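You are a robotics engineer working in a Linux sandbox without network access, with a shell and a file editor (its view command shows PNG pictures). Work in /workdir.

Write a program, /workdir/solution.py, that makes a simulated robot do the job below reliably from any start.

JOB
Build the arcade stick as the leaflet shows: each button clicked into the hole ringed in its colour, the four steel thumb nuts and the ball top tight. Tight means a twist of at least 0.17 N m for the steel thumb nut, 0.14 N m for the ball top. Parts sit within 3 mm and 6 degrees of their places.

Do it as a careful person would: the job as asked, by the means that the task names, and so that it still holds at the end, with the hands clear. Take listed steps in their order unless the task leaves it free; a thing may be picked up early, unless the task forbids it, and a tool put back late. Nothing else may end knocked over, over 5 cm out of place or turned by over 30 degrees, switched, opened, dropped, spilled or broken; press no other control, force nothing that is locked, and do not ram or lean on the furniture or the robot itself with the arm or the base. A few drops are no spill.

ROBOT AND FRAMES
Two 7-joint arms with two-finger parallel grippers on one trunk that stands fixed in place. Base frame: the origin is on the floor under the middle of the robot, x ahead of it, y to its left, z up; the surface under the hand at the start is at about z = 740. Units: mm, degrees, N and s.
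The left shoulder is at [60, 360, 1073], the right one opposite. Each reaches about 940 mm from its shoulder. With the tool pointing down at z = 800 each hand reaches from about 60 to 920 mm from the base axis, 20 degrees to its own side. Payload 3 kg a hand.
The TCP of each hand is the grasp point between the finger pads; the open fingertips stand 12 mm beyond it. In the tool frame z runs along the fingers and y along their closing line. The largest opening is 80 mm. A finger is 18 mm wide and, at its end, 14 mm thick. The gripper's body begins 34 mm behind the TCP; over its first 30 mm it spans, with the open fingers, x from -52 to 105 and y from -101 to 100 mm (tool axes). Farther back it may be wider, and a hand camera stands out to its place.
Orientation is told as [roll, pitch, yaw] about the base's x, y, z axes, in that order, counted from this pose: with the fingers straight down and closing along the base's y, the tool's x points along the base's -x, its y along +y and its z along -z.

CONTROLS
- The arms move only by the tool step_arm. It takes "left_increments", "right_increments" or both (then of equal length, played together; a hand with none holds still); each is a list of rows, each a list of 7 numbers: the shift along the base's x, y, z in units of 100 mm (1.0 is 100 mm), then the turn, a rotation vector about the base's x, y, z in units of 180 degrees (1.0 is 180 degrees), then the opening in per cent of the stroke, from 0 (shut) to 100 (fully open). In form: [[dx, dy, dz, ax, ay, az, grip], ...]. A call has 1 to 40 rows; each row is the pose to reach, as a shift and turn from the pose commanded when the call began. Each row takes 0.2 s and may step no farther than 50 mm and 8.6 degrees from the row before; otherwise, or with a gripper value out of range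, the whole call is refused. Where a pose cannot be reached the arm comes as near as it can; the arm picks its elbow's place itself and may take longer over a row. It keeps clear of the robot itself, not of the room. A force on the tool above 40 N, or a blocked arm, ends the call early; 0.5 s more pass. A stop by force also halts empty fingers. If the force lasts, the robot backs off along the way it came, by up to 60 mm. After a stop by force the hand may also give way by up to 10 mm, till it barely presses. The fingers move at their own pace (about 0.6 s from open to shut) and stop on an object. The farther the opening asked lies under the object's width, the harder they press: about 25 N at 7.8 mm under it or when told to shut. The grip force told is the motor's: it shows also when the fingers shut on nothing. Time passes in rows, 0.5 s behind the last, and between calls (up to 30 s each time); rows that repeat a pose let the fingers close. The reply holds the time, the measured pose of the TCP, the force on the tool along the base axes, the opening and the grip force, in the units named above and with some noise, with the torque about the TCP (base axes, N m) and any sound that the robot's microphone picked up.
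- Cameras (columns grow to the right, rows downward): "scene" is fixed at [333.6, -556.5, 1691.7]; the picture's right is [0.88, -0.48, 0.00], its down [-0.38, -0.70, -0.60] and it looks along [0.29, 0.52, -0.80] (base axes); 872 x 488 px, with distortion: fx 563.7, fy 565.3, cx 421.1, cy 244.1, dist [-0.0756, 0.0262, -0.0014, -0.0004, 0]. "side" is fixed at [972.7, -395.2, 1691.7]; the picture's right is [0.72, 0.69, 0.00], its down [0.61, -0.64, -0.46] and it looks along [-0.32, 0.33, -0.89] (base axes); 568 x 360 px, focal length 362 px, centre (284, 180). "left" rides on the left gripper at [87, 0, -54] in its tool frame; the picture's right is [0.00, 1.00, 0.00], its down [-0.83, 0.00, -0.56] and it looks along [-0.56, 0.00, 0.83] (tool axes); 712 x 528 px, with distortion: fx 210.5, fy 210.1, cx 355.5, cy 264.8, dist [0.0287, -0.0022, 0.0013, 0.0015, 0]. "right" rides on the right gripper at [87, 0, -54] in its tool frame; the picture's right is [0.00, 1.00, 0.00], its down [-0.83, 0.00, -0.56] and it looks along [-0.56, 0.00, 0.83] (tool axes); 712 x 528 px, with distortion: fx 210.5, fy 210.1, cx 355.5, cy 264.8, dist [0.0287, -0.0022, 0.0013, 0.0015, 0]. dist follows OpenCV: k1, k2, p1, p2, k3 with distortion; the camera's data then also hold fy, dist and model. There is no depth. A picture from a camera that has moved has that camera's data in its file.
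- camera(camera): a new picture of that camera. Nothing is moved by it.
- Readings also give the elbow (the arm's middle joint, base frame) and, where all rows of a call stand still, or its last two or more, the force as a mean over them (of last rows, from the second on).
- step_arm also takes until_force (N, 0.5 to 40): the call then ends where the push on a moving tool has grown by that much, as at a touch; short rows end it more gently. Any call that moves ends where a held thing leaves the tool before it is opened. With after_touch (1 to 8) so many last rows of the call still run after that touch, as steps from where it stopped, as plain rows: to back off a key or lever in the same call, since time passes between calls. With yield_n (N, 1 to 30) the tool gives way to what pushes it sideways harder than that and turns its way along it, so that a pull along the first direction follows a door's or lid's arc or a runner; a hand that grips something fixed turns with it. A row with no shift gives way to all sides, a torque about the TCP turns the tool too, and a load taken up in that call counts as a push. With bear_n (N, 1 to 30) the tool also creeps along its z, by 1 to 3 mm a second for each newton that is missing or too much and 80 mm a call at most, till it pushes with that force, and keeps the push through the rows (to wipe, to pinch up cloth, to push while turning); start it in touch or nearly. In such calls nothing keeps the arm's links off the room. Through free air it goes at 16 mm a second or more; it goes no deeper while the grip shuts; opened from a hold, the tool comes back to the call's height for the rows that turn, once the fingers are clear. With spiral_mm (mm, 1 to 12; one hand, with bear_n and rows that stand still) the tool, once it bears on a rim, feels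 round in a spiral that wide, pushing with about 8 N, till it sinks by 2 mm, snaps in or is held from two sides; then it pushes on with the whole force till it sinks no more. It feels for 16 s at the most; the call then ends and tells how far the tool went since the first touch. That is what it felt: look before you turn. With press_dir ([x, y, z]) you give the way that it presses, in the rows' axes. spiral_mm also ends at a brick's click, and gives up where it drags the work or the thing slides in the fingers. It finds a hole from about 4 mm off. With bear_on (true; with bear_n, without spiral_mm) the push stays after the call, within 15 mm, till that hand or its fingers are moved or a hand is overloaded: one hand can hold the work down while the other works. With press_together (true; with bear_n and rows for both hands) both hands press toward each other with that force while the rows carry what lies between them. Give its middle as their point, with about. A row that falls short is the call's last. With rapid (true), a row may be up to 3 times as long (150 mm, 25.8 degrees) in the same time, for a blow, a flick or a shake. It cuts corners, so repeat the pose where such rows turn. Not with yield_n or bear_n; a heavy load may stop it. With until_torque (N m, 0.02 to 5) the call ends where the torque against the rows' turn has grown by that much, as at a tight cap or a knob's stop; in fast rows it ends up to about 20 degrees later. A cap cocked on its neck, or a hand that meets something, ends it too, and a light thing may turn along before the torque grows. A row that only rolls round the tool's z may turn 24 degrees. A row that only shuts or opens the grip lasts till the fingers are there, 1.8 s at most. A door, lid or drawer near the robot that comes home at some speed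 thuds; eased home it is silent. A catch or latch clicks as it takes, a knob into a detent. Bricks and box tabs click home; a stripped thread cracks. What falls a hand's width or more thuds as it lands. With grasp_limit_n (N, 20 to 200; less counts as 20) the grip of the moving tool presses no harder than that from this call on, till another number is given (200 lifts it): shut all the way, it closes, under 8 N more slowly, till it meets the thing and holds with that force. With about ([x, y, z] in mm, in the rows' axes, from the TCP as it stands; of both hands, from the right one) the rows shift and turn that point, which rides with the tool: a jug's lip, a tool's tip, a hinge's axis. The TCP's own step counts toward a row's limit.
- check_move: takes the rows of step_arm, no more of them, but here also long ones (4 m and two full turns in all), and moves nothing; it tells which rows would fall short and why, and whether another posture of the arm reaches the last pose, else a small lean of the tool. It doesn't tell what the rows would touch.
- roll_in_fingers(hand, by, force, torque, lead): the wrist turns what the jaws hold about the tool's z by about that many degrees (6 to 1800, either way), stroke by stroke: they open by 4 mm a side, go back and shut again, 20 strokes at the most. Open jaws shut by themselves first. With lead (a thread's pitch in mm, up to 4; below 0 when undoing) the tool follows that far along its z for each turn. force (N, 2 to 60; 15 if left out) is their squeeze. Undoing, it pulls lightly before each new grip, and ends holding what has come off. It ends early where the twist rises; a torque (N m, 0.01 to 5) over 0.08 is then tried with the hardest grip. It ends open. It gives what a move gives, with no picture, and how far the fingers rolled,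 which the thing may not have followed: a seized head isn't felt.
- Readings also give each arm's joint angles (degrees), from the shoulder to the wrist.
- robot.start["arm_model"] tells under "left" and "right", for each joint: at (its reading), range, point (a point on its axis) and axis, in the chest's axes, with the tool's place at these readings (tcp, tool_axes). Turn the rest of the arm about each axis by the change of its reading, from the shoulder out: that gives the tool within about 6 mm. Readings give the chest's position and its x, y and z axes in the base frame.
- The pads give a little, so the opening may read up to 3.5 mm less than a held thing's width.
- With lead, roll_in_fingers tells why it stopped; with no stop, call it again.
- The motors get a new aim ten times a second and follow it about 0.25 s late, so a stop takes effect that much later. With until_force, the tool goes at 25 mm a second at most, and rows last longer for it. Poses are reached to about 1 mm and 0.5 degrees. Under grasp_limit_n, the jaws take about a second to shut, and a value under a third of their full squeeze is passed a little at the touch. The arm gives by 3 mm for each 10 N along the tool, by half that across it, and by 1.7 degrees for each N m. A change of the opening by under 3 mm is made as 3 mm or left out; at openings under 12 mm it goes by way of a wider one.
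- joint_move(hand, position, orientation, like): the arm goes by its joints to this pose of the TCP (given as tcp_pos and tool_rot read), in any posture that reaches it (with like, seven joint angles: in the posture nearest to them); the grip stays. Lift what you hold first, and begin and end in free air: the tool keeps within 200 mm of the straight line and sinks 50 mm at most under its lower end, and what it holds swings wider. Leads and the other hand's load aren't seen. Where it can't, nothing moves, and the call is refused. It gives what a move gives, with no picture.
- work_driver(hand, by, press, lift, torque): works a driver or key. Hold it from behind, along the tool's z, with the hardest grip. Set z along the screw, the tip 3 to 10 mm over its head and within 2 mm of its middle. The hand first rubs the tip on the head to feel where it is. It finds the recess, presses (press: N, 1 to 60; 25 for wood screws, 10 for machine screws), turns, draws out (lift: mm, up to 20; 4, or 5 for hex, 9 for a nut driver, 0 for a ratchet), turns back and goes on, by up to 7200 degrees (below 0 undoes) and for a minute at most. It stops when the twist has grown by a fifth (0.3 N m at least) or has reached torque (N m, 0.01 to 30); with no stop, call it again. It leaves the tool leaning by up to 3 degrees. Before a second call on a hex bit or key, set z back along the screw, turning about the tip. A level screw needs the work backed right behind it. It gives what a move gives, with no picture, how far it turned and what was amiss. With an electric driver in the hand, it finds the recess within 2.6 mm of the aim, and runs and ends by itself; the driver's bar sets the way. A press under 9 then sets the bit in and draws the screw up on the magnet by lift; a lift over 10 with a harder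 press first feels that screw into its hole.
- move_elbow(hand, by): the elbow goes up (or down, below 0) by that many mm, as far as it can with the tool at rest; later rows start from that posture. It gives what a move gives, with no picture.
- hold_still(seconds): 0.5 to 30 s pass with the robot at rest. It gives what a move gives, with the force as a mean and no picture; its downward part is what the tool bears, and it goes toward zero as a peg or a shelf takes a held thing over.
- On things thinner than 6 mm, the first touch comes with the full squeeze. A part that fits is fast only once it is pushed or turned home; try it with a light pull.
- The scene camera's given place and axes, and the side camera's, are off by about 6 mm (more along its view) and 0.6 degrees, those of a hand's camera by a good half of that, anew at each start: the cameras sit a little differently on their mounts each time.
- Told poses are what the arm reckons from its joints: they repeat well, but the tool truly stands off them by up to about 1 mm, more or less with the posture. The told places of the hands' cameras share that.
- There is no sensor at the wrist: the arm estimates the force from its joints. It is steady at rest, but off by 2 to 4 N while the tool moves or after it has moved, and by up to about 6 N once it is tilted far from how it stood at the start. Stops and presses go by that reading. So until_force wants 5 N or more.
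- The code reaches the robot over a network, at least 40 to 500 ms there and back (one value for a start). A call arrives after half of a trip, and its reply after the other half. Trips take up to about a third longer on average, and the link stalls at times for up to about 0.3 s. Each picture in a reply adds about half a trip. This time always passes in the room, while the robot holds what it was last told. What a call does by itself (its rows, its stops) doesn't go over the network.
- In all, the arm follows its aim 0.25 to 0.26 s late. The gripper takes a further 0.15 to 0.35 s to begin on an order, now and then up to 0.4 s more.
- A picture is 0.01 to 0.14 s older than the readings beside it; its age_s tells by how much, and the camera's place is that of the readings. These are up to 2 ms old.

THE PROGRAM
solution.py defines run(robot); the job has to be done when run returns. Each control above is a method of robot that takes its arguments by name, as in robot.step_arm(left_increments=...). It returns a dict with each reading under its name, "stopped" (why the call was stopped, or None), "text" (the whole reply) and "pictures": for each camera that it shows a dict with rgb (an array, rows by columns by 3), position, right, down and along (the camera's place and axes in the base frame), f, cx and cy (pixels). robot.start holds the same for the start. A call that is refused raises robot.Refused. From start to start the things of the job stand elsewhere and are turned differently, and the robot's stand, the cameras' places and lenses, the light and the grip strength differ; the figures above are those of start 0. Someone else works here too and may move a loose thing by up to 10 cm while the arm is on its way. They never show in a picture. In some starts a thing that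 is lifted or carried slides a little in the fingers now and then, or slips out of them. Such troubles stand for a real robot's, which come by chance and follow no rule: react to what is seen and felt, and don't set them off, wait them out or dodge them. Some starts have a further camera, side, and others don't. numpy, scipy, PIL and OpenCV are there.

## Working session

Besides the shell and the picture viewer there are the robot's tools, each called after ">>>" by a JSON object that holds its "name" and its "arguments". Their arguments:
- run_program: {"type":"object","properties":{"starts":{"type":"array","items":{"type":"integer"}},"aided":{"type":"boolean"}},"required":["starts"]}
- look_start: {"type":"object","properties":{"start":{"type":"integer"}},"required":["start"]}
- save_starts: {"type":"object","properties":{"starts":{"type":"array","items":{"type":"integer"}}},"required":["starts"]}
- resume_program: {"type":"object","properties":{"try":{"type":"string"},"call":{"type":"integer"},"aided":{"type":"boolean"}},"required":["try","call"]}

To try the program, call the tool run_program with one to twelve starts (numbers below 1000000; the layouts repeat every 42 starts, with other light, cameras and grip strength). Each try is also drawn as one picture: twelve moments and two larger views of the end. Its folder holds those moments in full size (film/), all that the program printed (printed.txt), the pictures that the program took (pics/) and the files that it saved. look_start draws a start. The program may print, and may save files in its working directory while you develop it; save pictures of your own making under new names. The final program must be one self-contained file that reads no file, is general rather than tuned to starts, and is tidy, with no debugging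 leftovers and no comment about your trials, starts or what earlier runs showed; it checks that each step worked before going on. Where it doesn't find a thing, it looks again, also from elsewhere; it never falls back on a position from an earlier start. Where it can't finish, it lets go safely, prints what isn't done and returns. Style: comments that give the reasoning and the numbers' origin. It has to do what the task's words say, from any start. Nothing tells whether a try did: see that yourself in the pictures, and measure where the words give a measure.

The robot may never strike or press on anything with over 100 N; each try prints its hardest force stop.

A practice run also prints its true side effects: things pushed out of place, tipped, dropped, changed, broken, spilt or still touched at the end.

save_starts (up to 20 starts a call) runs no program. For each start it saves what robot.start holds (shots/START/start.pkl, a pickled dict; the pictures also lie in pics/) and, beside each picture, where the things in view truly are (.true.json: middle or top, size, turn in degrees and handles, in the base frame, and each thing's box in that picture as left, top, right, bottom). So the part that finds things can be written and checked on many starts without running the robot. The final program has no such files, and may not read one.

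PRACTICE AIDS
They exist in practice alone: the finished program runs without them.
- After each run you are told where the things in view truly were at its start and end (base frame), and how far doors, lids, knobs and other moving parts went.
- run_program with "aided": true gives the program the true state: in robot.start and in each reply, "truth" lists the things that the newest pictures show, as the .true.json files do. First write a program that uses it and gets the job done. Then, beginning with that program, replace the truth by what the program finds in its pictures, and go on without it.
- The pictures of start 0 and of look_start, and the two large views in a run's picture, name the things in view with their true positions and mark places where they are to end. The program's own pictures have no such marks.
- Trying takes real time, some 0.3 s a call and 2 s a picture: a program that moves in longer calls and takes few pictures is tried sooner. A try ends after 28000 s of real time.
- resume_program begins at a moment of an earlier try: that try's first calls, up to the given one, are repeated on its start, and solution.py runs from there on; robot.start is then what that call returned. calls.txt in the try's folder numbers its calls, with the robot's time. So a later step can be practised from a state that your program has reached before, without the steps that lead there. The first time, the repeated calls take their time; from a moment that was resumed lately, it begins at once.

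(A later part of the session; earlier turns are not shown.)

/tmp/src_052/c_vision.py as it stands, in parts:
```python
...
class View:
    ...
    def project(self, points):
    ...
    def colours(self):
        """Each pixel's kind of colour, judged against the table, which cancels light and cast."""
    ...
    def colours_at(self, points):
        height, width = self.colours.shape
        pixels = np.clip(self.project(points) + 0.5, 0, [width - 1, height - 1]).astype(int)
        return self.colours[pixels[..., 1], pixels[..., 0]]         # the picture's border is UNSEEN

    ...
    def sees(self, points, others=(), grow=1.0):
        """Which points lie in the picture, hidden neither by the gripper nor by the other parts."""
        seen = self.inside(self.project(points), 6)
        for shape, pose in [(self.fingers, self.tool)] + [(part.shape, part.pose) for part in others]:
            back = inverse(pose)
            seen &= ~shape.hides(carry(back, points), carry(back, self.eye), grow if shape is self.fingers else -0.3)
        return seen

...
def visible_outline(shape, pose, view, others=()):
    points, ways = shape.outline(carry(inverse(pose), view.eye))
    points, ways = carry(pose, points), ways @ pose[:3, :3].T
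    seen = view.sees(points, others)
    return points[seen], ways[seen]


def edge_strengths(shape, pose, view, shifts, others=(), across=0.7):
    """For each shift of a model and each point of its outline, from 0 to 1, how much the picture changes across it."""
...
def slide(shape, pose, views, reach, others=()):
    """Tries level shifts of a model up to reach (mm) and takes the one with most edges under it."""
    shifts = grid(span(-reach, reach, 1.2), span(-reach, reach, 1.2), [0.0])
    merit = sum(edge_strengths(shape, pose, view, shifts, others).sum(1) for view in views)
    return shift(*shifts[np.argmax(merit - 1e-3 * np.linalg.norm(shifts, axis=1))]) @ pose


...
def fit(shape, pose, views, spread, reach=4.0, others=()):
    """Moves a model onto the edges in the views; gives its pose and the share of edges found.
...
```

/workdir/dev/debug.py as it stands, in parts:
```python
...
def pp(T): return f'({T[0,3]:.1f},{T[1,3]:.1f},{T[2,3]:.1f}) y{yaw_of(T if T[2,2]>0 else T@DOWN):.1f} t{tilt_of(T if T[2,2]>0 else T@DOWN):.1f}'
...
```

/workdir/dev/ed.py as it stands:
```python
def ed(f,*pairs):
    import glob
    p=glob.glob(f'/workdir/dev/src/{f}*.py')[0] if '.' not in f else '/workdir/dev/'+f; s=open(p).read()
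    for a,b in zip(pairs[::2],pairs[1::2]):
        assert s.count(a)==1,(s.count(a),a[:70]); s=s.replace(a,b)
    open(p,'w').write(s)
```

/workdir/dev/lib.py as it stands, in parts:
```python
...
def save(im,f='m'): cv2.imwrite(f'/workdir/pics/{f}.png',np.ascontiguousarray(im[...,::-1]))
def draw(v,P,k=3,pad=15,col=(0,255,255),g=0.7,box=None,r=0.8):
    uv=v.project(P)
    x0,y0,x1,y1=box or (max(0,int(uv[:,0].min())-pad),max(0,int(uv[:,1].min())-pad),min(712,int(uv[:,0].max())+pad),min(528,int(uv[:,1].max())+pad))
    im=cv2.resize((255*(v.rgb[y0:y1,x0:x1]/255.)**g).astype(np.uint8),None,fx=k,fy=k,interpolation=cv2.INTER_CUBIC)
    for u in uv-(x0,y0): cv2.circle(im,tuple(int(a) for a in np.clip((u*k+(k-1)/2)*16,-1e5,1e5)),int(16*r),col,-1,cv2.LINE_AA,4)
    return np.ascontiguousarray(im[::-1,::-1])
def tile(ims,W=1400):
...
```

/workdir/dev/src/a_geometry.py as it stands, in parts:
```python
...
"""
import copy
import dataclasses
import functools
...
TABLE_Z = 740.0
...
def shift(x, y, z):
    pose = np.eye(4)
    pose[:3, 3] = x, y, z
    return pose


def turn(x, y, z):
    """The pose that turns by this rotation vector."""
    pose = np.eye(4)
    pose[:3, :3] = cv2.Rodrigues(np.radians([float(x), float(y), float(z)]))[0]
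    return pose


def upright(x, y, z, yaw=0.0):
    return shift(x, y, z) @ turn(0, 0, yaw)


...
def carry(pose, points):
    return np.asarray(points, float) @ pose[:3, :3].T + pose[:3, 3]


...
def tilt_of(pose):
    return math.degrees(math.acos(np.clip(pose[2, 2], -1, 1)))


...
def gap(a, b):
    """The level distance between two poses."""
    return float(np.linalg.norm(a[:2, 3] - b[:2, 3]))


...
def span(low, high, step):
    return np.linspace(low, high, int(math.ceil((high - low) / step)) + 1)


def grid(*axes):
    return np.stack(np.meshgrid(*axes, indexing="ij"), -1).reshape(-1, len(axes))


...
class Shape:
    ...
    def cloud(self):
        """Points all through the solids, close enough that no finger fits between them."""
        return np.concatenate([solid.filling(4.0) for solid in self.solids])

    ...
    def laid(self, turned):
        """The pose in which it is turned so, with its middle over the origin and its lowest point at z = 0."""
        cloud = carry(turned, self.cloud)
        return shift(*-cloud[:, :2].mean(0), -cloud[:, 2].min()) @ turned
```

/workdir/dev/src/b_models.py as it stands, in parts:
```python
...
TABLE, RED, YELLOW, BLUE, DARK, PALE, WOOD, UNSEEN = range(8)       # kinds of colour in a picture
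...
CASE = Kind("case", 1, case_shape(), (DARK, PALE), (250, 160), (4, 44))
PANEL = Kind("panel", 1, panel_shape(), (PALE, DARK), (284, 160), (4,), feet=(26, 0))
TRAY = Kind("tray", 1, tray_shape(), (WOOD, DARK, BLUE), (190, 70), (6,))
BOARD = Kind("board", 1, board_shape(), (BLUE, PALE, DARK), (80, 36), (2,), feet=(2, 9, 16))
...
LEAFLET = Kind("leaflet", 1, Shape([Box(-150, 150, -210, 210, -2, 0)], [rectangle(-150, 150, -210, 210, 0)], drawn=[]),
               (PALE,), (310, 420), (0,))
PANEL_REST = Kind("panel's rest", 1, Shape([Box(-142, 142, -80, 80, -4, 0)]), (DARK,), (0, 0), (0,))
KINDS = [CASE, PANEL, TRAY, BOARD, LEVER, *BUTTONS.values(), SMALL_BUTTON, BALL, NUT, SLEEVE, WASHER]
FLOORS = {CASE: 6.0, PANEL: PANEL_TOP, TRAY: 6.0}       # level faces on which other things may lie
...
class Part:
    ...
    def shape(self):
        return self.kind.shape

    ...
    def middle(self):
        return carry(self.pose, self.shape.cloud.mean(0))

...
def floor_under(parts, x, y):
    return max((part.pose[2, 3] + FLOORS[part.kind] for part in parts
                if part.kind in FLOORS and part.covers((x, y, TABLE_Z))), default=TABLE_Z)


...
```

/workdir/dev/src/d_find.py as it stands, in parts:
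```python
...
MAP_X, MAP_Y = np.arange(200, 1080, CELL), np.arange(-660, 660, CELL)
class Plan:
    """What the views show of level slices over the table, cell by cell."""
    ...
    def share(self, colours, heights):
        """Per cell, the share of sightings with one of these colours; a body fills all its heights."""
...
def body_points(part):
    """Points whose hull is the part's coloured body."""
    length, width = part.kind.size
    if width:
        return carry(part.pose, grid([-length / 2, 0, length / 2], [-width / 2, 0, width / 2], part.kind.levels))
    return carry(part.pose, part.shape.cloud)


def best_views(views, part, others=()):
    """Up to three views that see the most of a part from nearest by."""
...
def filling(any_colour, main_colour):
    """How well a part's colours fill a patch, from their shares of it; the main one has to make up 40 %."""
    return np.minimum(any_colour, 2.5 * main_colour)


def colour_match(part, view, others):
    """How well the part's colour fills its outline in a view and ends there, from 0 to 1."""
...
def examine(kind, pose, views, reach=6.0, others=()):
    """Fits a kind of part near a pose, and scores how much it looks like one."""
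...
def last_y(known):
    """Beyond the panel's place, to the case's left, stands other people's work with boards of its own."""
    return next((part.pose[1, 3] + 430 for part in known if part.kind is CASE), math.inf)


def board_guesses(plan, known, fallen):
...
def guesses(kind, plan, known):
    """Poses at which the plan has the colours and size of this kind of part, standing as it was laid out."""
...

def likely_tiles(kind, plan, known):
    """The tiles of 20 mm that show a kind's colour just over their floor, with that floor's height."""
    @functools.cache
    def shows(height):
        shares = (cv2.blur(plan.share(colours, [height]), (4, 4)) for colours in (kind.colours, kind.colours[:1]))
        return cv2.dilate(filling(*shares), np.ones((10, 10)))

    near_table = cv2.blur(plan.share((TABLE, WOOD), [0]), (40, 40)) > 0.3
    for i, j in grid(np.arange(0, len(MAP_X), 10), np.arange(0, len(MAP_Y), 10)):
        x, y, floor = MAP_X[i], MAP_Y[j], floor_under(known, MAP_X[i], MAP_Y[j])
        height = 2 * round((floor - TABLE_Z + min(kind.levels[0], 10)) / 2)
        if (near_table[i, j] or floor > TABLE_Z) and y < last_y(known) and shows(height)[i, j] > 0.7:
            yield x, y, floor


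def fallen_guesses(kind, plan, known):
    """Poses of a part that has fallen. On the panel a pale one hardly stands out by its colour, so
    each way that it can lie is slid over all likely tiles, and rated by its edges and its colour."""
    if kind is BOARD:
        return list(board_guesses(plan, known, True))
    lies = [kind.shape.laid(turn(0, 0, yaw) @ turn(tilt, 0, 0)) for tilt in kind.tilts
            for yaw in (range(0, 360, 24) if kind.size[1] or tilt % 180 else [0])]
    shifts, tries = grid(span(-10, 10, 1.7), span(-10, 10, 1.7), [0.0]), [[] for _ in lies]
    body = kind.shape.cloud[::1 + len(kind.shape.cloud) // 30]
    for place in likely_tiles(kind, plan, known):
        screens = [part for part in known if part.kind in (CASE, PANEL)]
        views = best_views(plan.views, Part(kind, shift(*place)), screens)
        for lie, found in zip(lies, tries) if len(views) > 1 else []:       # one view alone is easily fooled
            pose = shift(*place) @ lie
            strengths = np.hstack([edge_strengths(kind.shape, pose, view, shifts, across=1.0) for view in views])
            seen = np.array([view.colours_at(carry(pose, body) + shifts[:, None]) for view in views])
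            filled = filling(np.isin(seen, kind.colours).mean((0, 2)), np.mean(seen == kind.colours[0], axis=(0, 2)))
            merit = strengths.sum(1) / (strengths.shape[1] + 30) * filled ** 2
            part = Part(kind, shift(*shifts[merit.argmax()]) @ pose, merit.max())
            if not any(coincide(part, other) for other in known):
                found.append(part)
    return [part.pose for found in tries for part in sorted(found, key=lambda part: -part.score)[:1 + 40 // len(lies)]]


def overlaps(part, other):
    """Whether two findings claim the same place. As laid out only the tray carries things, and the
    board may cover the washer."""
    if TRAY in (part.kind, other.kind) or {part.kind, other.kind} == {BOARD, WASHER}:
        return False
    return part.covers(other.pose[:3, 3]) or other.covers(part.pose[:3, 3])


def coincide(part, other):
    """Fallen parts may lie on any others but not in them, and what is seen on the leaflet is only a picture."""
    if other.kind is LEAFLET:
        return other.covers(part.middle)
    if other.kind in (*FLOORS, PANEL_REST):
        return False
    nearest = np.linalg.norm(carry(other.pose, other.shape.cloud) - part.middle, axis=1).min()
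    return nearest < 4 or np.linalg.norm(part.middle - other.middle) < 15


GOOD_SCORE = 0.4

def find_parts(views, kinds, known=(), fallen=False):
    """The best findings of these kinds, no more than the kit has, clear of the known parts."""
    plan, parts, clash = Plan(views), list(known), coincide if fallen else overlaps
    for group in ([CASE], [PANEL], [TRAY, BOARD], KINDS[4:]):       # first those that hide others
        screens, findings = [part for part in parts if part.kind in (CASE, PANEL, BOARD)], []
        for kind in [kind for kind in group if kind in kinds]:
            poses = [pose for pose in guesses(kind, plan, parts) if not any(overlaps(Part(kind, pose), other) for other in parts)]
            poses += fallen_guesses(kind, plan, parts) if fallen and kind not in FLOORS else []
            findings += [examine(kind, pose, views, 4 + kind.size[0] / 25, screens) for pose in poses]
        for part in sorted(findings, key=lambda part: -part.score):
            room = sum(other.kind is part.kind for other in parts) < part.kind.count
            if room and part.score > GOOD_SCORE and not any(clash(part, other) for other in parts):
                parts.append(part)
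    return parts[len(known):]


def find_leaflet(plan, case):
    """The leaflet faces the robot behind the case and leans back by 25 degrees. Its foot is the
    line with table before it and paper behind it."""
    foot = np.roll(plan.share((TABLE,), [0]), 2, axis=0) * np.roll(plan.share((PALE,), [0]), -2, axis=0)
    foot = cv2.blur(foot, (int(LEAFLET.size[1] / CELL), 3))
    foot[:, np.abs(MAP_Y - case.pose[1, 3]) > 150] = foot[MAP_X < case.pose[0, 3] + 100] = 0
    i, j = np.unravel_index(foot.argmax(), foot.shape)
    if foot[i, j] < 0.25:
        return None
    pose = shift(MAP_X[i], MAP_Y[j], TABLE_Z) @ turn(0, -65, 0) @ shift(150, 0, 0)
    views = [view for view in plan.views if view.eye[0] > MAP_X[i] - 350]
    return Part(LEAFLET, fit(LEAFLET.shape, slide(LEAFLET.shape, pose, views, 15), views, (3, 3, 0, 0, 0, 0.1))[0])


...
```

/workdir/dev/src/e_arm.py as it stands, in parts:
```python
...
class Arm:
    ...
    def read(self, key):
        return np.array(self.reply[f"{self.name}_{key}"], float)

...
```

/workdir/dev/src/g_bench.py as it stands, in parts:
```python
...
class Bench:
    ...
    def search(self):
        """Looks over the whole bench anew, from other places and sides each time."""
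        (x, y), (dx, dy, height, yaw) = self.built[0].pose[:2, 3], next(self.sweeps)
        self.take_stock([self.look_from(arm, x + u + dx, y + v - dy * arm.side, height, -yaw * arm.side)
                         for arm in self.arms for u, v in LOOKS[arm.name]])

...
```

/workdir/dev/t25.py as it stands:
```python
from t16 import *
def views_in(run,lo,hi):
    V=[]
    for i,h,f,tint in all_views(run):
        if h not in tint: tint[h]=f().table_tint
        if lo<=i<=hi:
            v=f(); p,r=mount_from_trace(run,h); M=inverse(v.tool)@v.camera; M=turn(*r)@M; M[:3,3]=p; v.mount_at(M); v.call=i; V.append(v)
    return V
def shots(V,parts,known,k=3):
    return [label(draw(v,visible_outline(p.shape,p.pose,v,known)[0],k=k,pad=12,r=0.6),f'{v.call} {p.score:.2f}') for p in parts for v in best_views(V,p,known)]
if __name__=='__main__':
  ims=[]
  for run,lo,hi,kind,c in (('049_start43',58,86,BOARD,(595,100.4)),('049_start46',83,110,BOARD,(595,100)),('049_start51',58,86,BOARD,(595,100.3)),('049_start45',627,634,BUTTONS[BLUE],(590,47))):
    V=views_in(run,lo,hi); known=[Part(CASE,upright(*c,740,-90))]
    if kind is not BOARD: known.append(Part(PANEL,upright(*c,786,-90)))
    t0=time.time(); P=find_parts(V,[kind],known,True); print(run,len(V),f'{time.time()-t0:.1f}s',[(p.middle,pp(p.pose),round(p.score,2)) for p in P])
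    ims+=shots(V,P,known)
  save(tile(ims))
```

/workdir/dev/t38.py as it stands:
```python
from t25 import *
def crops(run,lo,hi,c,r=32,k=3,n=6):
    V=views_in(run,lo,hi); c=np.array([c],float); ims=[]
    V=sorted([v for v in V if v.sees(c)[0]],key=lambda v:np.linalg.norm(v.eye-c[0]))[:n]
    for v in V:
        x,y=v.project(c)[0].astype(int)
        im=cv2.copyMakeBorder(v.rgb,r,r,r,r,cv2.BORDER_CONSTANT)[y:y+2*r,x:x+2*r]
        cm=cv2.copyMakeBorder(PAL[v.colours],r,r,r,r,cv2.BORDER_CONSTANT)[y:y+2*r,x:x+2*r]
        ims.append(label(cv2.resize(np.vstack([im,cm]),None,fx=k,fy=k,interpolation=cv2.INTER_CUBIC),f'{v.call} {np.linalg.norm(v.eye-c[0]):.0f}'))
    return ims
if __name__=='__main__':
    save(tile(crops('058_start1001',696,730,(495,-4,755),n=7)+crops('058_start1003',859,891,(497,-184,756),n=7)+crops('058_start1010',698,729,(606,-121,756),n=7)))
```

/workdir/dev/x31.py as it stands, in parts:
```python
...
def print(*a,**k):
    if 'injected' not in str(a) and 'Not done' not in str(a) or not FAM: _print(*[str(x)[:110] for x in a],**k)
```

```bash
cd /workdir/dev; cat > /tmp/e1.py <<'E'
from ed import ed
s=open('src/d_find.py').read()
a=s.index('def likely_tiles'); b=s.index('def overlaps')
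s=s[:a]+'''def likely_tiles(kind, plan, known):
    """The tiles of 20 mm that show a kind's colour over their floor, with that floor's height."""
    @functools.cache
    def shows(height):
        shares = (cv2.blur(plan.share(colours, [height]), (4, 4)) for colours in (kind.colours, kind.colours[:1]))
        return cv2.dilate(filling(*shares), np.ones((10, 10)))

    near_table = cv2.blur(plan.share((TABLE, WOOD), [0]), (40, 40)) > 0.3
    for i, j in grid(np.arange(0, len(MAP_X), 10), np.arange(0, len(MAP_Y), 10)):
        x, y, floor = MAP_X[i], MAP_Y[j], floor_under(known, MAP_X[i], MAP_Y[j])
        heights = [2 * round((floor - TABLE_Z + level) / 2) for level in kind.levels]
        if (near_table[i, j] or floor > TABLE_Z) and y < last_y(known) and max(shows(z)[i, j] for z in heights) > 0.7:
            yield x, y, floor


def fallen_guesses(kind, plan, known):
    """Poses of a part that has fallen. On the panel a pale one hardly stands out by its colour, so
    each way that it can lie is slid over all likely tiles, and rated by its edges and its colour.
    The best are kept for each way and each floor."""
    if kind is BOARD:
        return list(board_guesses(plan, known, True))
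    lies = [kind.shape.laid(turn(0, 0, yaw) @ turn(tilt, 0, 0)) for tilt in kind.tilts
            for yaw in (range(0, 360, 24) if tilt % 180 else range(0, 90, 15) if kind.size[1] else [0])]
    shifts, tries = grid(span(-10, 10, 1.7), span(-10, 10, 1.7), [0.0]), collections.defaultdict(list)
    body = kind.shape.cloud[::1 + len(kind.shape.cloud) // 30]
    for place in likely_tiles(kind, plan, known):
        screens = [part for part in known if part.kind in (CASE, PANEL)]
        views = best_views(plan.views, Part(kind, shift(*place)), screens)
        for way, lie in enumerate(lies) if len(views) > 1 else []:      # one view alone is easily fooled
            pose = shift(*place) @ lie
            strengths = np.hstack([edge_strengths(kind.shape, pose, view, shifts, across=1.0) for view in views])
            seen = np.array([view.colours_at(carry(pose, body) + shifts[:, None]) for view in views])
            filled = filling(np.isin(seen, kind.colours).mean((0, 2)), np.mean(seen == kind.colours[0], axis=(0, 2)))
            merit = strengths.sum(1) / (strengths.shape[1] + 30) * filled ** 2
            part = Part(kind, shift(*shifts[merit.argmax()]) @ pose, merit.max())
            if not any(coincide(part, other) for other in known):
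                tries[way, place[2]].append(part)
    return [part.pose for found in tries.values() for part in sorted(found, key=lambda part: -part.score)[:1 + 20 // len(lies)]]


'''+s[b:]
open('src/d_find.py','w').write(s)
ed('a','import copy\n','import collections\nimport copy\n')
ed('d','''    nearest = np.linalg.norm(carry(other.pose, other.shape.cloud) - part.middle, axis=1).min()
    return nearest < 4 or np.linalg.norm(part.middle - other.middle) < 15
''','''    nearest = np.linalg.norm(carry(other.pose, other.shape.cloud) - part.middle, axis=1).min()
    apart = (part.middle - other.middle)[:2 if part.kind.colours[0] == other.kind.colours[0] else 3]
    return nearest < 4 or np.linalg.norm(apart) < 15
''')
E
PYTHONPATH=. python3 /tmp/e1.py
cat > ev.py <<'E'
from t25 import *
import multiprocessing as mp
ALL={k.name:k for k in KINDS+[LEAFLET,PANEL_REST]}
def load(pat='*'): return [e for f in sorted(glob.glob(f'sets/*.pkl')) for e in pickle.load(open(f,'rb')) if re.search(pat,f"{e['run']}:{e['call']}:{e['kind']}:t{e['truth'].get('tilt','?')}")]
def setup(e,which='seek'):
    c=e[which]; return ALL[e['kind']],views_in(e['run'],c[0],c[-1]),[Part(ALL[n],p) for n,p in e['known']]
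def one(e):
    t0=time.time(); T=e['truth']; out=f"{e['run'][-4:]}:{e['call']} {e['kind'][:6]} true {T.get('c',np.zeros(0)).astype(int)} t{T.get('tilt')}"
    for which in ('seek','sweep'):
        if not e[which]: break
        K,V,known=setup(e,which); F=[]; ex=globals()['examine']
        import lib
        G=find_parts.__globals__; old=G['examine']; G['examine']=lambda *a,**k:(F.append(old(*a,**k)),F[-1])[1]
        P=find_parts(V,[K],known,True); G['examine']=old
        F=[p for p in sorted(F,key=lambda p:-p.score) if not any(coincide(p,o) for o in known)]
        d=lambda p:f'{p.middle.round().astype(int)} t{tilt_of(p.pose):.0f} {p.score:.2f}'
        out+=f' | {which} '+('OK ' if P else '-- ')+(d(F[0]) if F else '')
        if F:
            rival=next((p for p in F if np.linalg.norm(p.middle-F[0].middle)>15 or p.pose[:3,2]@F[0].pose[:3,2]<0.7),None)
            if rival and rival.score>0.6*F[0].score: out+=' rival '+d(rival)
        if P and (not T or np.linalg.norm(P[0].middle[:2]-T['c'][:2])<25): break
    return out+f' {time.time()-t0:.0f}s'
if __name__=='__main__':
    with mp.Pool(2) as p:
        for r in p.imap(one,load(sys.argv[1])): print(r,flush=True)
E
timeout 570 python3 ev.py 'button:t[1-9?]'
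```

```text
1001:580 blue b true [691 -16 756] t84 | seek OK [693 -16 757] t84 0.72 rival [694 -16 759] t164 0.47 10s
1001:695 white  true [495  -4 755] t180 | seek -- [496  -3 754] t180 0.37 rival [625  19 801] t69 0.29 | sweep -- [493  -4 757] t0 0.35 rival [495  -6 757] t92 0.30 75s
1001:1025 yellow true [] tNone | seek OK [495 -45 757] t89 0.58 rival [497 -40 757] t96 0.42 14s
1002:611 blue b true [747 -56 756] t84 | seek OK [748 -58 757] t89 0.56 rival [750 -54 755] t93 0.41 13s
1002:739 white  true [650  -5 808] t62 | seek OK [652  -4 810] t62 0.41 rival [651  -8 808] t98 0.28 34s
1003:858 white  true [ 497 -184  756] t84 | seek OK [ 496 -184  756] t86 0.41 rival [ 499 -181  757] t0 0.39 25s
1003:975 yellow true [] tNone | seek -- [570 -40 795] t163 0.39 rival [568 -38 802] t87 0.28 | sweep OK [575 -38 802] t45 0.63 rival [572 -37 799] t85 0.39 26s
1003:1304 black  true [] tNone | seek OK [ 701 -143  758] t0 0.62 rival [ 701 -142  752] t177 0.39 26s
1010:556 blue b true [ 428 -195  756] t84 | seek OK [ 427 -196  757] t86 0.63 rival [ 432 -191  755] t107 0.41 16s
1010:697 white  true [ 606 -121  756] t84 | seek -- [ 607 -122  754] t93 0.39 rival [ 606 -122  756] t78 0.35 | sweep -- [ 603 -119  757] t0 0.30 rival [ 603 -123  756] t55 0.24 73s
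1010:894 yellow true [] tNone | seek -- [ 481 -114  754] t179 0.34 rival [ 483 -110  758] t98 0.24 | sweep OK [ 481 -113  753] t179 0.73 35s
1010:1090 black  true [] tNone | seek OK [ 751 -315  757] t0 0.61 17s
1010:1114 black  true [] tNone | seek OK [ 786 -317  753] t82 0.64 12s
1010:1170 black  true [] tNone | seek OK [593 152 803] t83 0.47 19s
```

```bash
cd /workdir/dev; cat > t39.py <<'E'
from ev import *
ims=[]
for pat,c,tilt in (('1010:697',(606,-121),84),('1003:858',(497,-184),84),('1001:580',(692,-16),84)):
    e=load(pat)[0]; K,V,known=setup(e); scr=[p for p in known if p.kind in (CASE,PANEL)]
    P=max((examine(K,shift(*c,740)@K.shape.laid(turn(0,0,y)@turn(tilt,0,0)),V,4,scr) for y in range(0,360,20)),key=lambda p:p.score)
    W=best_views(V,P,scr); print(pat,P.middle,pp(P.pose),P.score,[round(fit(K.shape,P.pose,[v],(0.7,0.7,0.7,0.3,0.3,0.3),2,scr)[1],2) for v in W],[round(colour_match(P,v,scr),2) for v in W])
    for v in W:
        pts=visible_outline(K.shape,P.pose,v,scr)[0]; k=int(np.clip(330/np.ptp(v.project(pts),axis=0).max(),3,9)); ims.append(draw(v,pts,k=k,pad=5,r=1.2,g=1))
save(tile(ims))
E
python3 t39.py
```

```text
1010:697 [ 608.82 -120.55  755.33] (591.7,-123.8,752.9) yaw 100.2 tilt 82.0 0.5402899307822907 [np.float64(0.47), np.float64(0.68), np.float64(0.7)] [0.89, 0.75, 0.8]
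1003:858 [ 496.   -185.07  756.89] (500.5,-168.1,756.0) yaw -16.5 tilt 87.1 0.4333714985353019 [np.float64(0.54), np.float64(0.56)] [0.9, 0.67]
1001:580 [693.39 -16.1  756.67] (675.9,-15.4,755.0) yaw 93.2 tilt 84.4 0.6924474730266894 [np.float64(0.7), np.float64(0.74), np.float64(0.82)] [0.98, 0.89, 0.93]
```

View /workdir/pics/m.png

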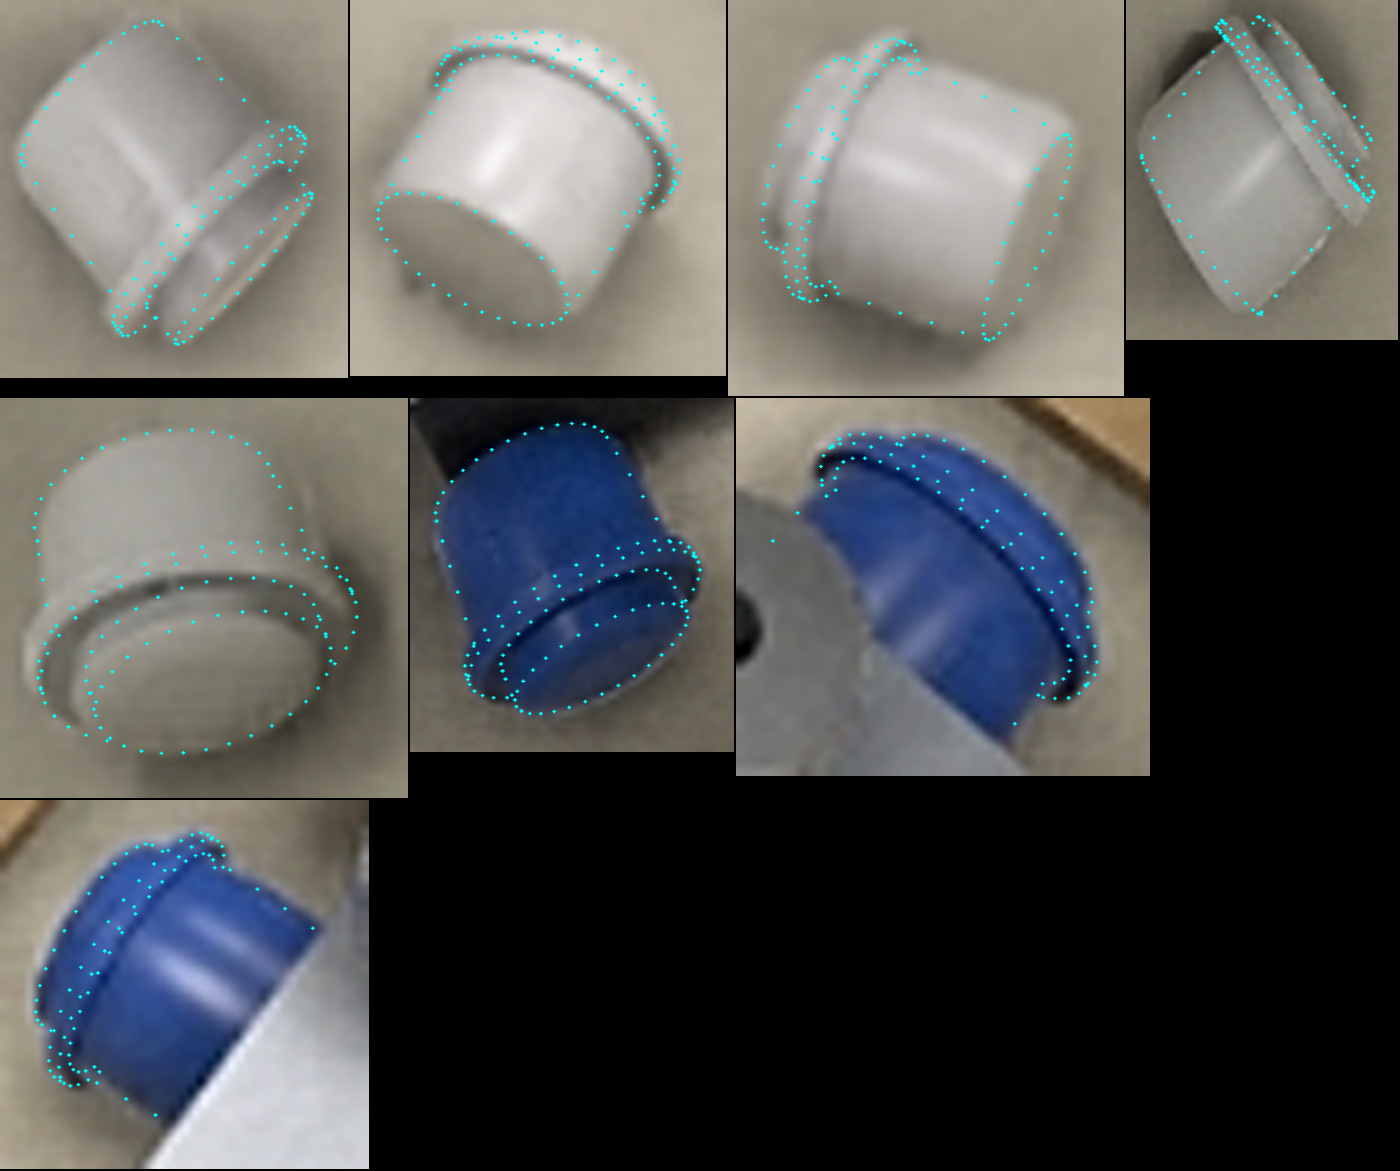

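```bash
cd /workdir/dev; cat > /tmp/e1.py <<'E'
from ed import ed
ed('d','''def overlaps(part, other):''','''def turned_about(part, views, others):
    """A part that has come to rest against something may lie at any slant and height. So from where
    its middle was found it is fitted in turns 22.5 degrees apart; gives the ones that fit best."""
    kind, views, fits = part.kind, best_views(views, part, others), []
    for tilt, roll in itertools.product(span(0, 180, 22.5), span(0, 67.5, 22.5) if kind.size[1] else [0]):
        for yaw in np.linspace(0, 360, max(1, round(16 * math.sin(math.radians(tilt)))), endpoint=False):
            pose = upright(*part.middle, yaw) @ turn(tilt, 0, 0) @ turn(0, 0, roll) @ shift(*-kind.shape.cloud.mean(0))
            pose = slide(kind.shape, pose, views, kind.size[0] / 8, others)
            fits.append(fit(kind.shape, pose, views, (6, 6, 6, 15, 15, 15), kind.size[0] / 4, others))
    return [pose for pose, _ in sorted(fits, key=lambda pair: -pair[1])[:10]] if len(views) > 1 else []


def overlaps(part, other):''','''            findings += [examine(kind, pose, views, 4 + kind.size[0] / 25, screens) for pose in poses]
''','''            found = [examine(kind, pose, views, 4 + kind.size[0] / 25, screens) for pose in poses]
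            best = max((part for part in found if not any(clash(part, other) for other in parts)),
                       key=lambda part: part.score, default=None)
            if fallen and len(kind.tilts) > 1 and best and 0.2 < best.score < 0.65:
                slanted = [examine(kind, pose, views, 1.2, screens) for pose in turned_about(best, views, screens)]
                found += [part for part in slanted if part.score > best.score + 0.04]       # more freedom fits better anyway
            findings += found
''')
E
PYTHONPATH=. python3 /tmp/e1.py; timeout 575 python3 ev.py '(white.*|yellow.*|lever):t[1-9?]'
```

```text
2002:110 lever true [564 115 793] t18 | seek -- [575 338 812] t130 0.37 rival [577 331 799] t115 0.34 | sweep OK [569 110 774] t19 0.66 rival [572 107 761] t162 0.51 212s
2004:107 lever true [710  72 784] t8 | seek OK [712  66 750] t172 0.66 rival [714  69 760] t0 0.41 100s
2004:131 lever true [624  71 792] t52 | seek OK [652  72 771] t127 0.57 rival [645  79 771] t58 0.40 | sweep -- [662  71 775] t115 0.33 rival [668  63 762] t116 0.30 281s
2034:334 lever true [634 137 765] t115 | seek OK [653 134 775] t115 0.49 rival [701 316 812] t130 0.31 107s
1001:695 white  true [495  -4 755] t180 | seek -- [496  -3 754] t180 0.37 rival [625  19 801] t69 0.29 | sweep OK [496  -3 754] t180 0.66 83s
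1001:1025 yellow true [] tNone | seek OK [495 -45 757] t89 0.58 rival [498 -44 755] t119 0.48 20s
1002:739 white  true [650  -5 808] t62 | seek OK [653  -4 810] t58 0.45 rival [647  -7 806] t139 0.32 37s
1003:858 white  true [ 497 -184  756] t84 | seek OK [ 496 -185  757] t87 0.45 rival [ 497 -183  753] t165 0.40 30s
1003:975 yellow true [] tNone | seek OK [575 -38 801] t41 0.66 rival [572 -40 794] t152 0.46 18s
1010:697 white  true [ 606 -121  756] t84 | seek OK [ 609 -120  755] t82 0.54 rival [ 610 -121  753] t35 0.41 35s
1010:894 yellow true [] tNone | seek OK [ 481 -114  754] t180 0.55 24s
```

```bash
cd /workdir/dev; cat > /tmp/e1.py <<'E'
from ed import ed
s=open('src/d_find.py').read()
a=s.index('def find_parts'); b=s.index('def find_leaflet')
s=s[:a]+'''def find_fallen(kind, plan, known, screens):
    """Findings of a part that may lie anyhow. Where the likeliest spots fit poorly, all slants are tried there."""
    def findings(poses, reach):
        parts = [examine(kind, pose, plan.views, reach, screens) for pose in poses]
        parts = [part for part in parts if not any(coincide(part, other) for other in known) and not is_sunk(part, known)]
        return sorted(parts, key=lambda part: -part.score)

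    found = left = findings([*guesses(kind, plan, known), *fallen_guesses(kind, plan, known)], 4 + kind.size[0] / 25)
    for _ in range(2 if len(kind.tilts) > 1 else 0):
        if left and left[0].score > 0.2 and max(part.score for part in found) < 0.65:
            slanted = findings(turned_about(left[0], plan.views, known, screens), 1.2)
            found = found + [part for part in slanted if part.score > left[0].score + 0.04]    # more freedom fits better anyway
            left = [part for part in left if np.linalg.norm(part.middle - left[0].middle) > kind.size[0]]
    return found


def find_parts(views, kinds, known=(), fallen=False, least=GOOD_SCORE):
    """The best findings of these kinds, no more than the kit has, clear of the known parts."""
    plan, parts, clash = Plan(views), list(known), coincide if fallen else overlaps
    for group in ([CASE], [PANEL], [TRAY, BOARD], KINDS[4:]):       # first those that hide others
        screens, findings = [part for part in parts if part.kind in (CASE, PANEL, BOARD)], []
        for kind in [kind for kind in group if kind in kinds]:
            if fallen and kind not in FLOORS:
                findings += find_fallen(kind, plan, parts, screens)
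            else:
                poses = [pose for pose in guesses(kind, plan, parts) if not any(overlaps(Part(kind, pose), other) for other in parts)]
                findings += [examine(kind, pose, views, 4 + kind.size[0] / 25, screens) for pose in poses]
        for part in sorted(findings, key=lambda part: -part.score):
            room = sum(other.kind is part.kind for other in parts) < part.kind.count
            if room and part.score > least and not any(clash(part, other) for other in parts):
                parts.append(part)
    return parts[len(known):]


'''+s[b:]
open('src/d_find.py','w').write(s)
ed('d','''def turned_about(part, views, others):''','''def is_sunk(part, known):
    """Whether it would reach into the table or the case's floor: the lever's box looks the same upside down."""
    floor = floor_under([other for other in known if other.kind is CASE], *part.middle[:2])
    return carry(part.pose, part.shape.cloud)[:, 2].min() < floor - 5


def turned_about(part, views, known, screens):''','''best_views(views, part, others), []
''','''best_views(views, part, screens), []
''','''            pose = slide(kind.shape, pose, views, kind.size[0] / 8, others)
            fits.append(fit(kind.shape, pose, views, (6, 6, 6, 15, 15, 15), kind.size[0] / 4, others))
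''','''            if not is_sunk(Part(kind, shift(0, 0, 10) @ pose), known):
                pose = slide(kind.shape, pose, views, kind.size[0] / 8, screens)
                fits.append(fit(kind.shape, pose, views, (6, 6, 6, 15, 15, 15), kind.size[0] / 4, screens))
''')
E
PYTHONPATH=. python3 /tmp/e1.py; cat > t39.py <<'E'
from ev import *
e=load('1010:1170')[0]; K,V,known=setup(e); P=find_parts(V,[K],known,True)[0]; print(pp(P.pose),P.middle,P.score)
W=views_in(e['run'],1185,1185); v=W[0]
scr=[o for o in known if o.kind not in (TRAY,LEAFLET,PANEL_REST) and gap(o.pose,P.pose)<70+(o.kind.size[0]+K.size[0])/2]
print(v.eye,[(o.kind.name,v.sees(body_points(P),[o]).mean().round(2)) for o in scr][:6],v.sees(body_points(P)).mean())
ims=[draw(u,visible_outline(K.shape,P.pose,u)[0],k=4,pad=40,r=1,g=0.8) if len(visible_outline(K.shape,P.pose,u)[0]) else u.rgb for u in V[:2]+W]
save(tile(ims))
E
python3 t39.py
```

```text
(596.6,134.7,800.7) yaw -165.0 tilt 83.2 [593.38 152.13 802.85] 0.4731460367420349
[589.81 156.91 902.87] [('case', np.float64(1.0)), ('board', np.float64(1.0)), ('lever', np.float64(1.0)), ('panel', np.float64(1.0)), ('red button', np.float64(1.0)), ('blue button', np.float64(1.0))] 1.0
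```

View /workdir/pics/m.png

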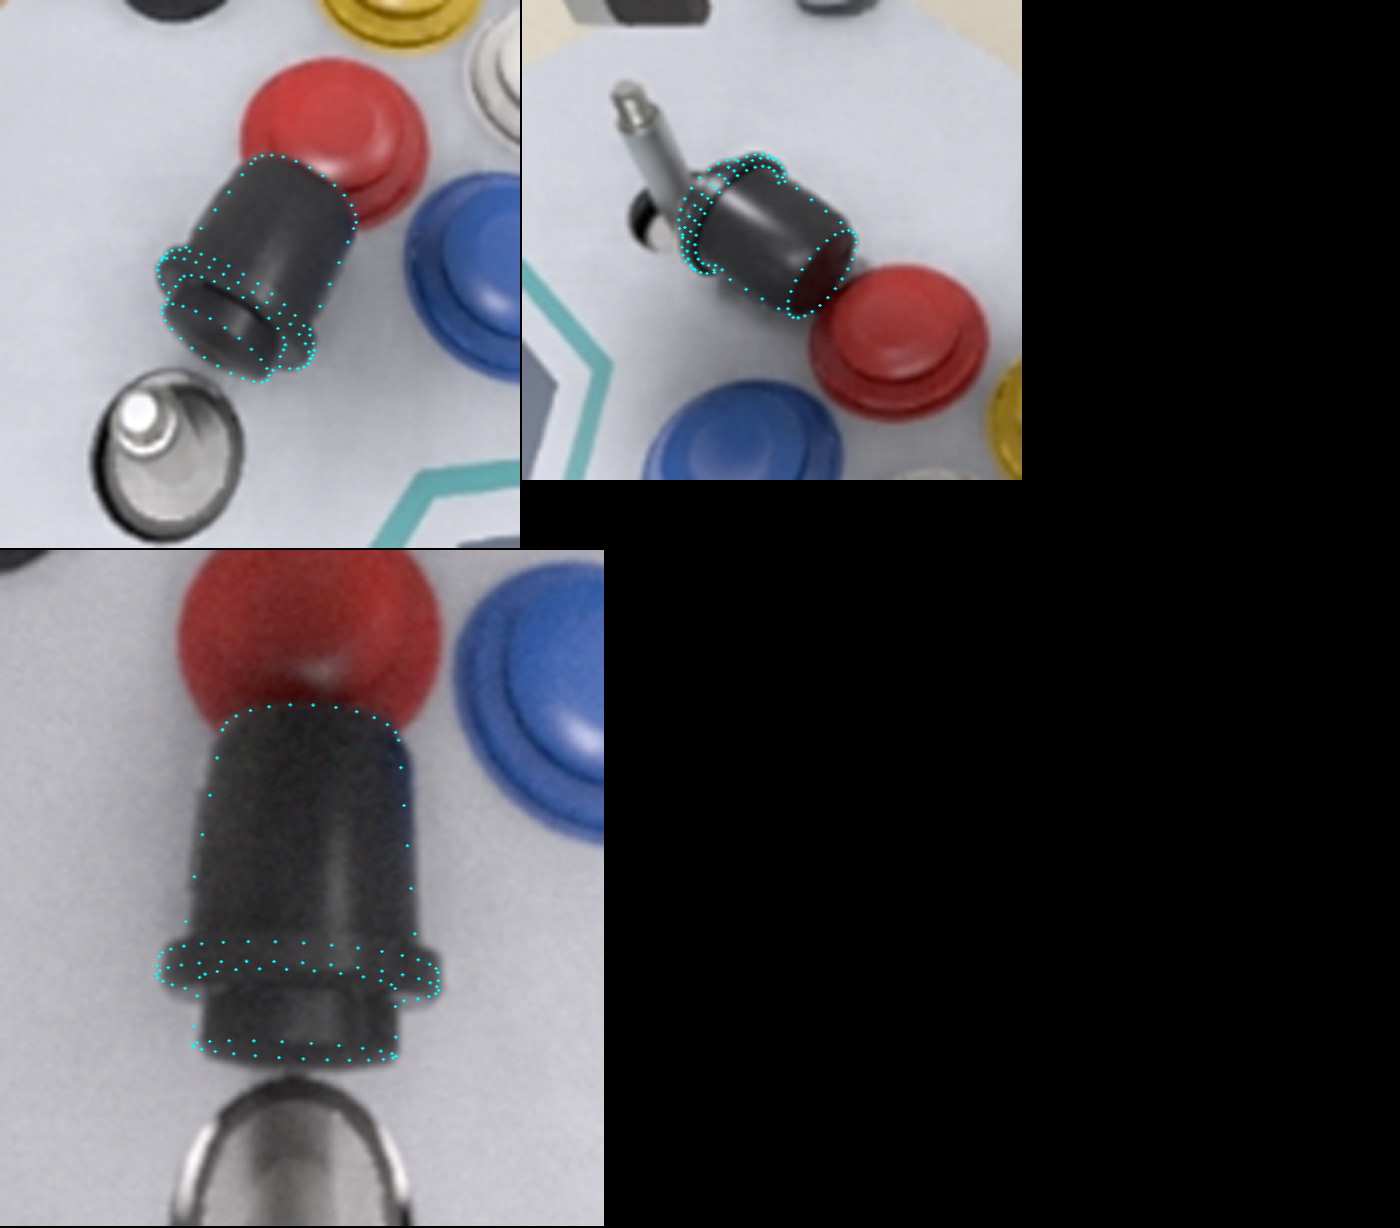

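```bash
cd /workdir/dev; cat >> t39.py <<'E'
p=examine(K,P.pose,W,8,scr); print(p.score,fit(K.shape,p.pose,W,(0.7,0.7,0.7,0.3,0.3,0.3),2,scr)[1],colour_match(p,v,scr))
from t38 import crops
save(tile(crops('058_start1003',1494,1524,(534,-213,756),r=36,n=4)+crops('058_start1003',1538,1549,(513,-144,757),r=36,n=4)+crops('058_start1003',1568,1584,(618,96,807),r=40,n=4)+crops('058_start1003',1430,1436,(697,81,747),r=70,k=2,n=2)))
E
python3 t39.py | tail -1; awk '$1>=1522 && $1<=1602' ../runs/058_start1003/trace.txt | grep -v -E "take_stock|lift_elbow|locate"| cut -c1-150 | head -30
```

```text
0.29387874932720065 0.411214953271028 0.7146596858638743
1522 3759s search done
1522 3759s recover done
1522 3759s BELIEF ball top [ 534. -213.  756.]/t0/0.99 TRUE 
1523 3759s best_grasp ball top mounting=True left cost 1.1 w31.9 at (534.2,-213.1,760.0) y-30.0 t0.0 to (593.7,129.4,839.3) y-76.1 t0.0
1525 3771s follow (534.1,-213.5,740.2) y-0.0 t0.0 0.99 True
1527 3773s follow (534.2,-213.5,739.6) y0.0 t0.0 0.99 True
1530 3780s touch left 0.4 (534.8,-213.7,759.7) y-30.0 t0.1 F[-0.3  1.1 -1.8]  
1532 3782s fit_held [ 0.74 -0.06 20.11] [  0.1    0.09 -29.99] 0.96 w32.5 f23.3
1532 3782s pick ok
1534 3785s STOP step_arm stopped in row 7 (left hand): the held thing left the tool; the commanded pose is now the measured one
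1534 3785s mount TROUBLE the ball top has slipped out of the fingers
1545 3802s recover done
1545 3802s BELIEF ball top [ 513. -144.  758.]/t0/0.94 TRUE 
1546 3802s best_grasp ball top mounting=True left cost 1.3 w31.9 at (512.5,-144.3,761.3) y-135.0 t0.0 to (593.7,129.4,839.3) y-76.1 t0.0
1549 3806s follow (512.3,-144.4,741.7) y-0.0 t0.0 0.82 True
1551 3809s follow (512.3,-144.4,741.6) y0.0 t0.0 0.90 True
1554 3816s touch left 0.2 (512.4,-144.9,761.5) y-134.9 t0.1 F[0.9 0.  0.4]  
1556 3818s fit_held [ 0.25  0.14 19.61] [  -0.1    -0.15 -134.88] 0.79 w33.2 f23.8
1556 3818s pick ok
1559 3826s check_held [ 0.25  0.14 19.77] [  -0.1    -0.15 -134.88] 0.58 w33.0
1561 3829s check_held [ 0.26  0.14 19.79] [  -0.1    -0.15 -134.88] 0.54 w33.0
1565 3836s start_thread [ 0.67 -0.59  9.57] F[-0.8  0.1 11.8] []
1568 3846s screw TROUBLE the ball top has come off its thread
1568 3846s mount TROUBLE the ball top has come off its thread
1578 3861s recover done
1578 3861s BELIEF ball top [618.  96. 807.]/t0/0.73 TRUE 
1579 3861s best_grasp ball top mounting=True left cost 0.9 w31.9 at (617.8,95.6,810.7) y-60.0 t0.0 to (594.1,128.4,838.3) y-76.1 t0.0
1582 3867s follow (617.7,95.9,791.3) y-0.0 t0.0 0.75 True
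1584 3869s follow (617.7,95.9,791.5) y0.0 t0.0 0.72 True
1587 3876s touch left 0.3 (618.1,95.7,811.5) y-60.1 t0.2 F[-0.9  0.   0.7]  
```

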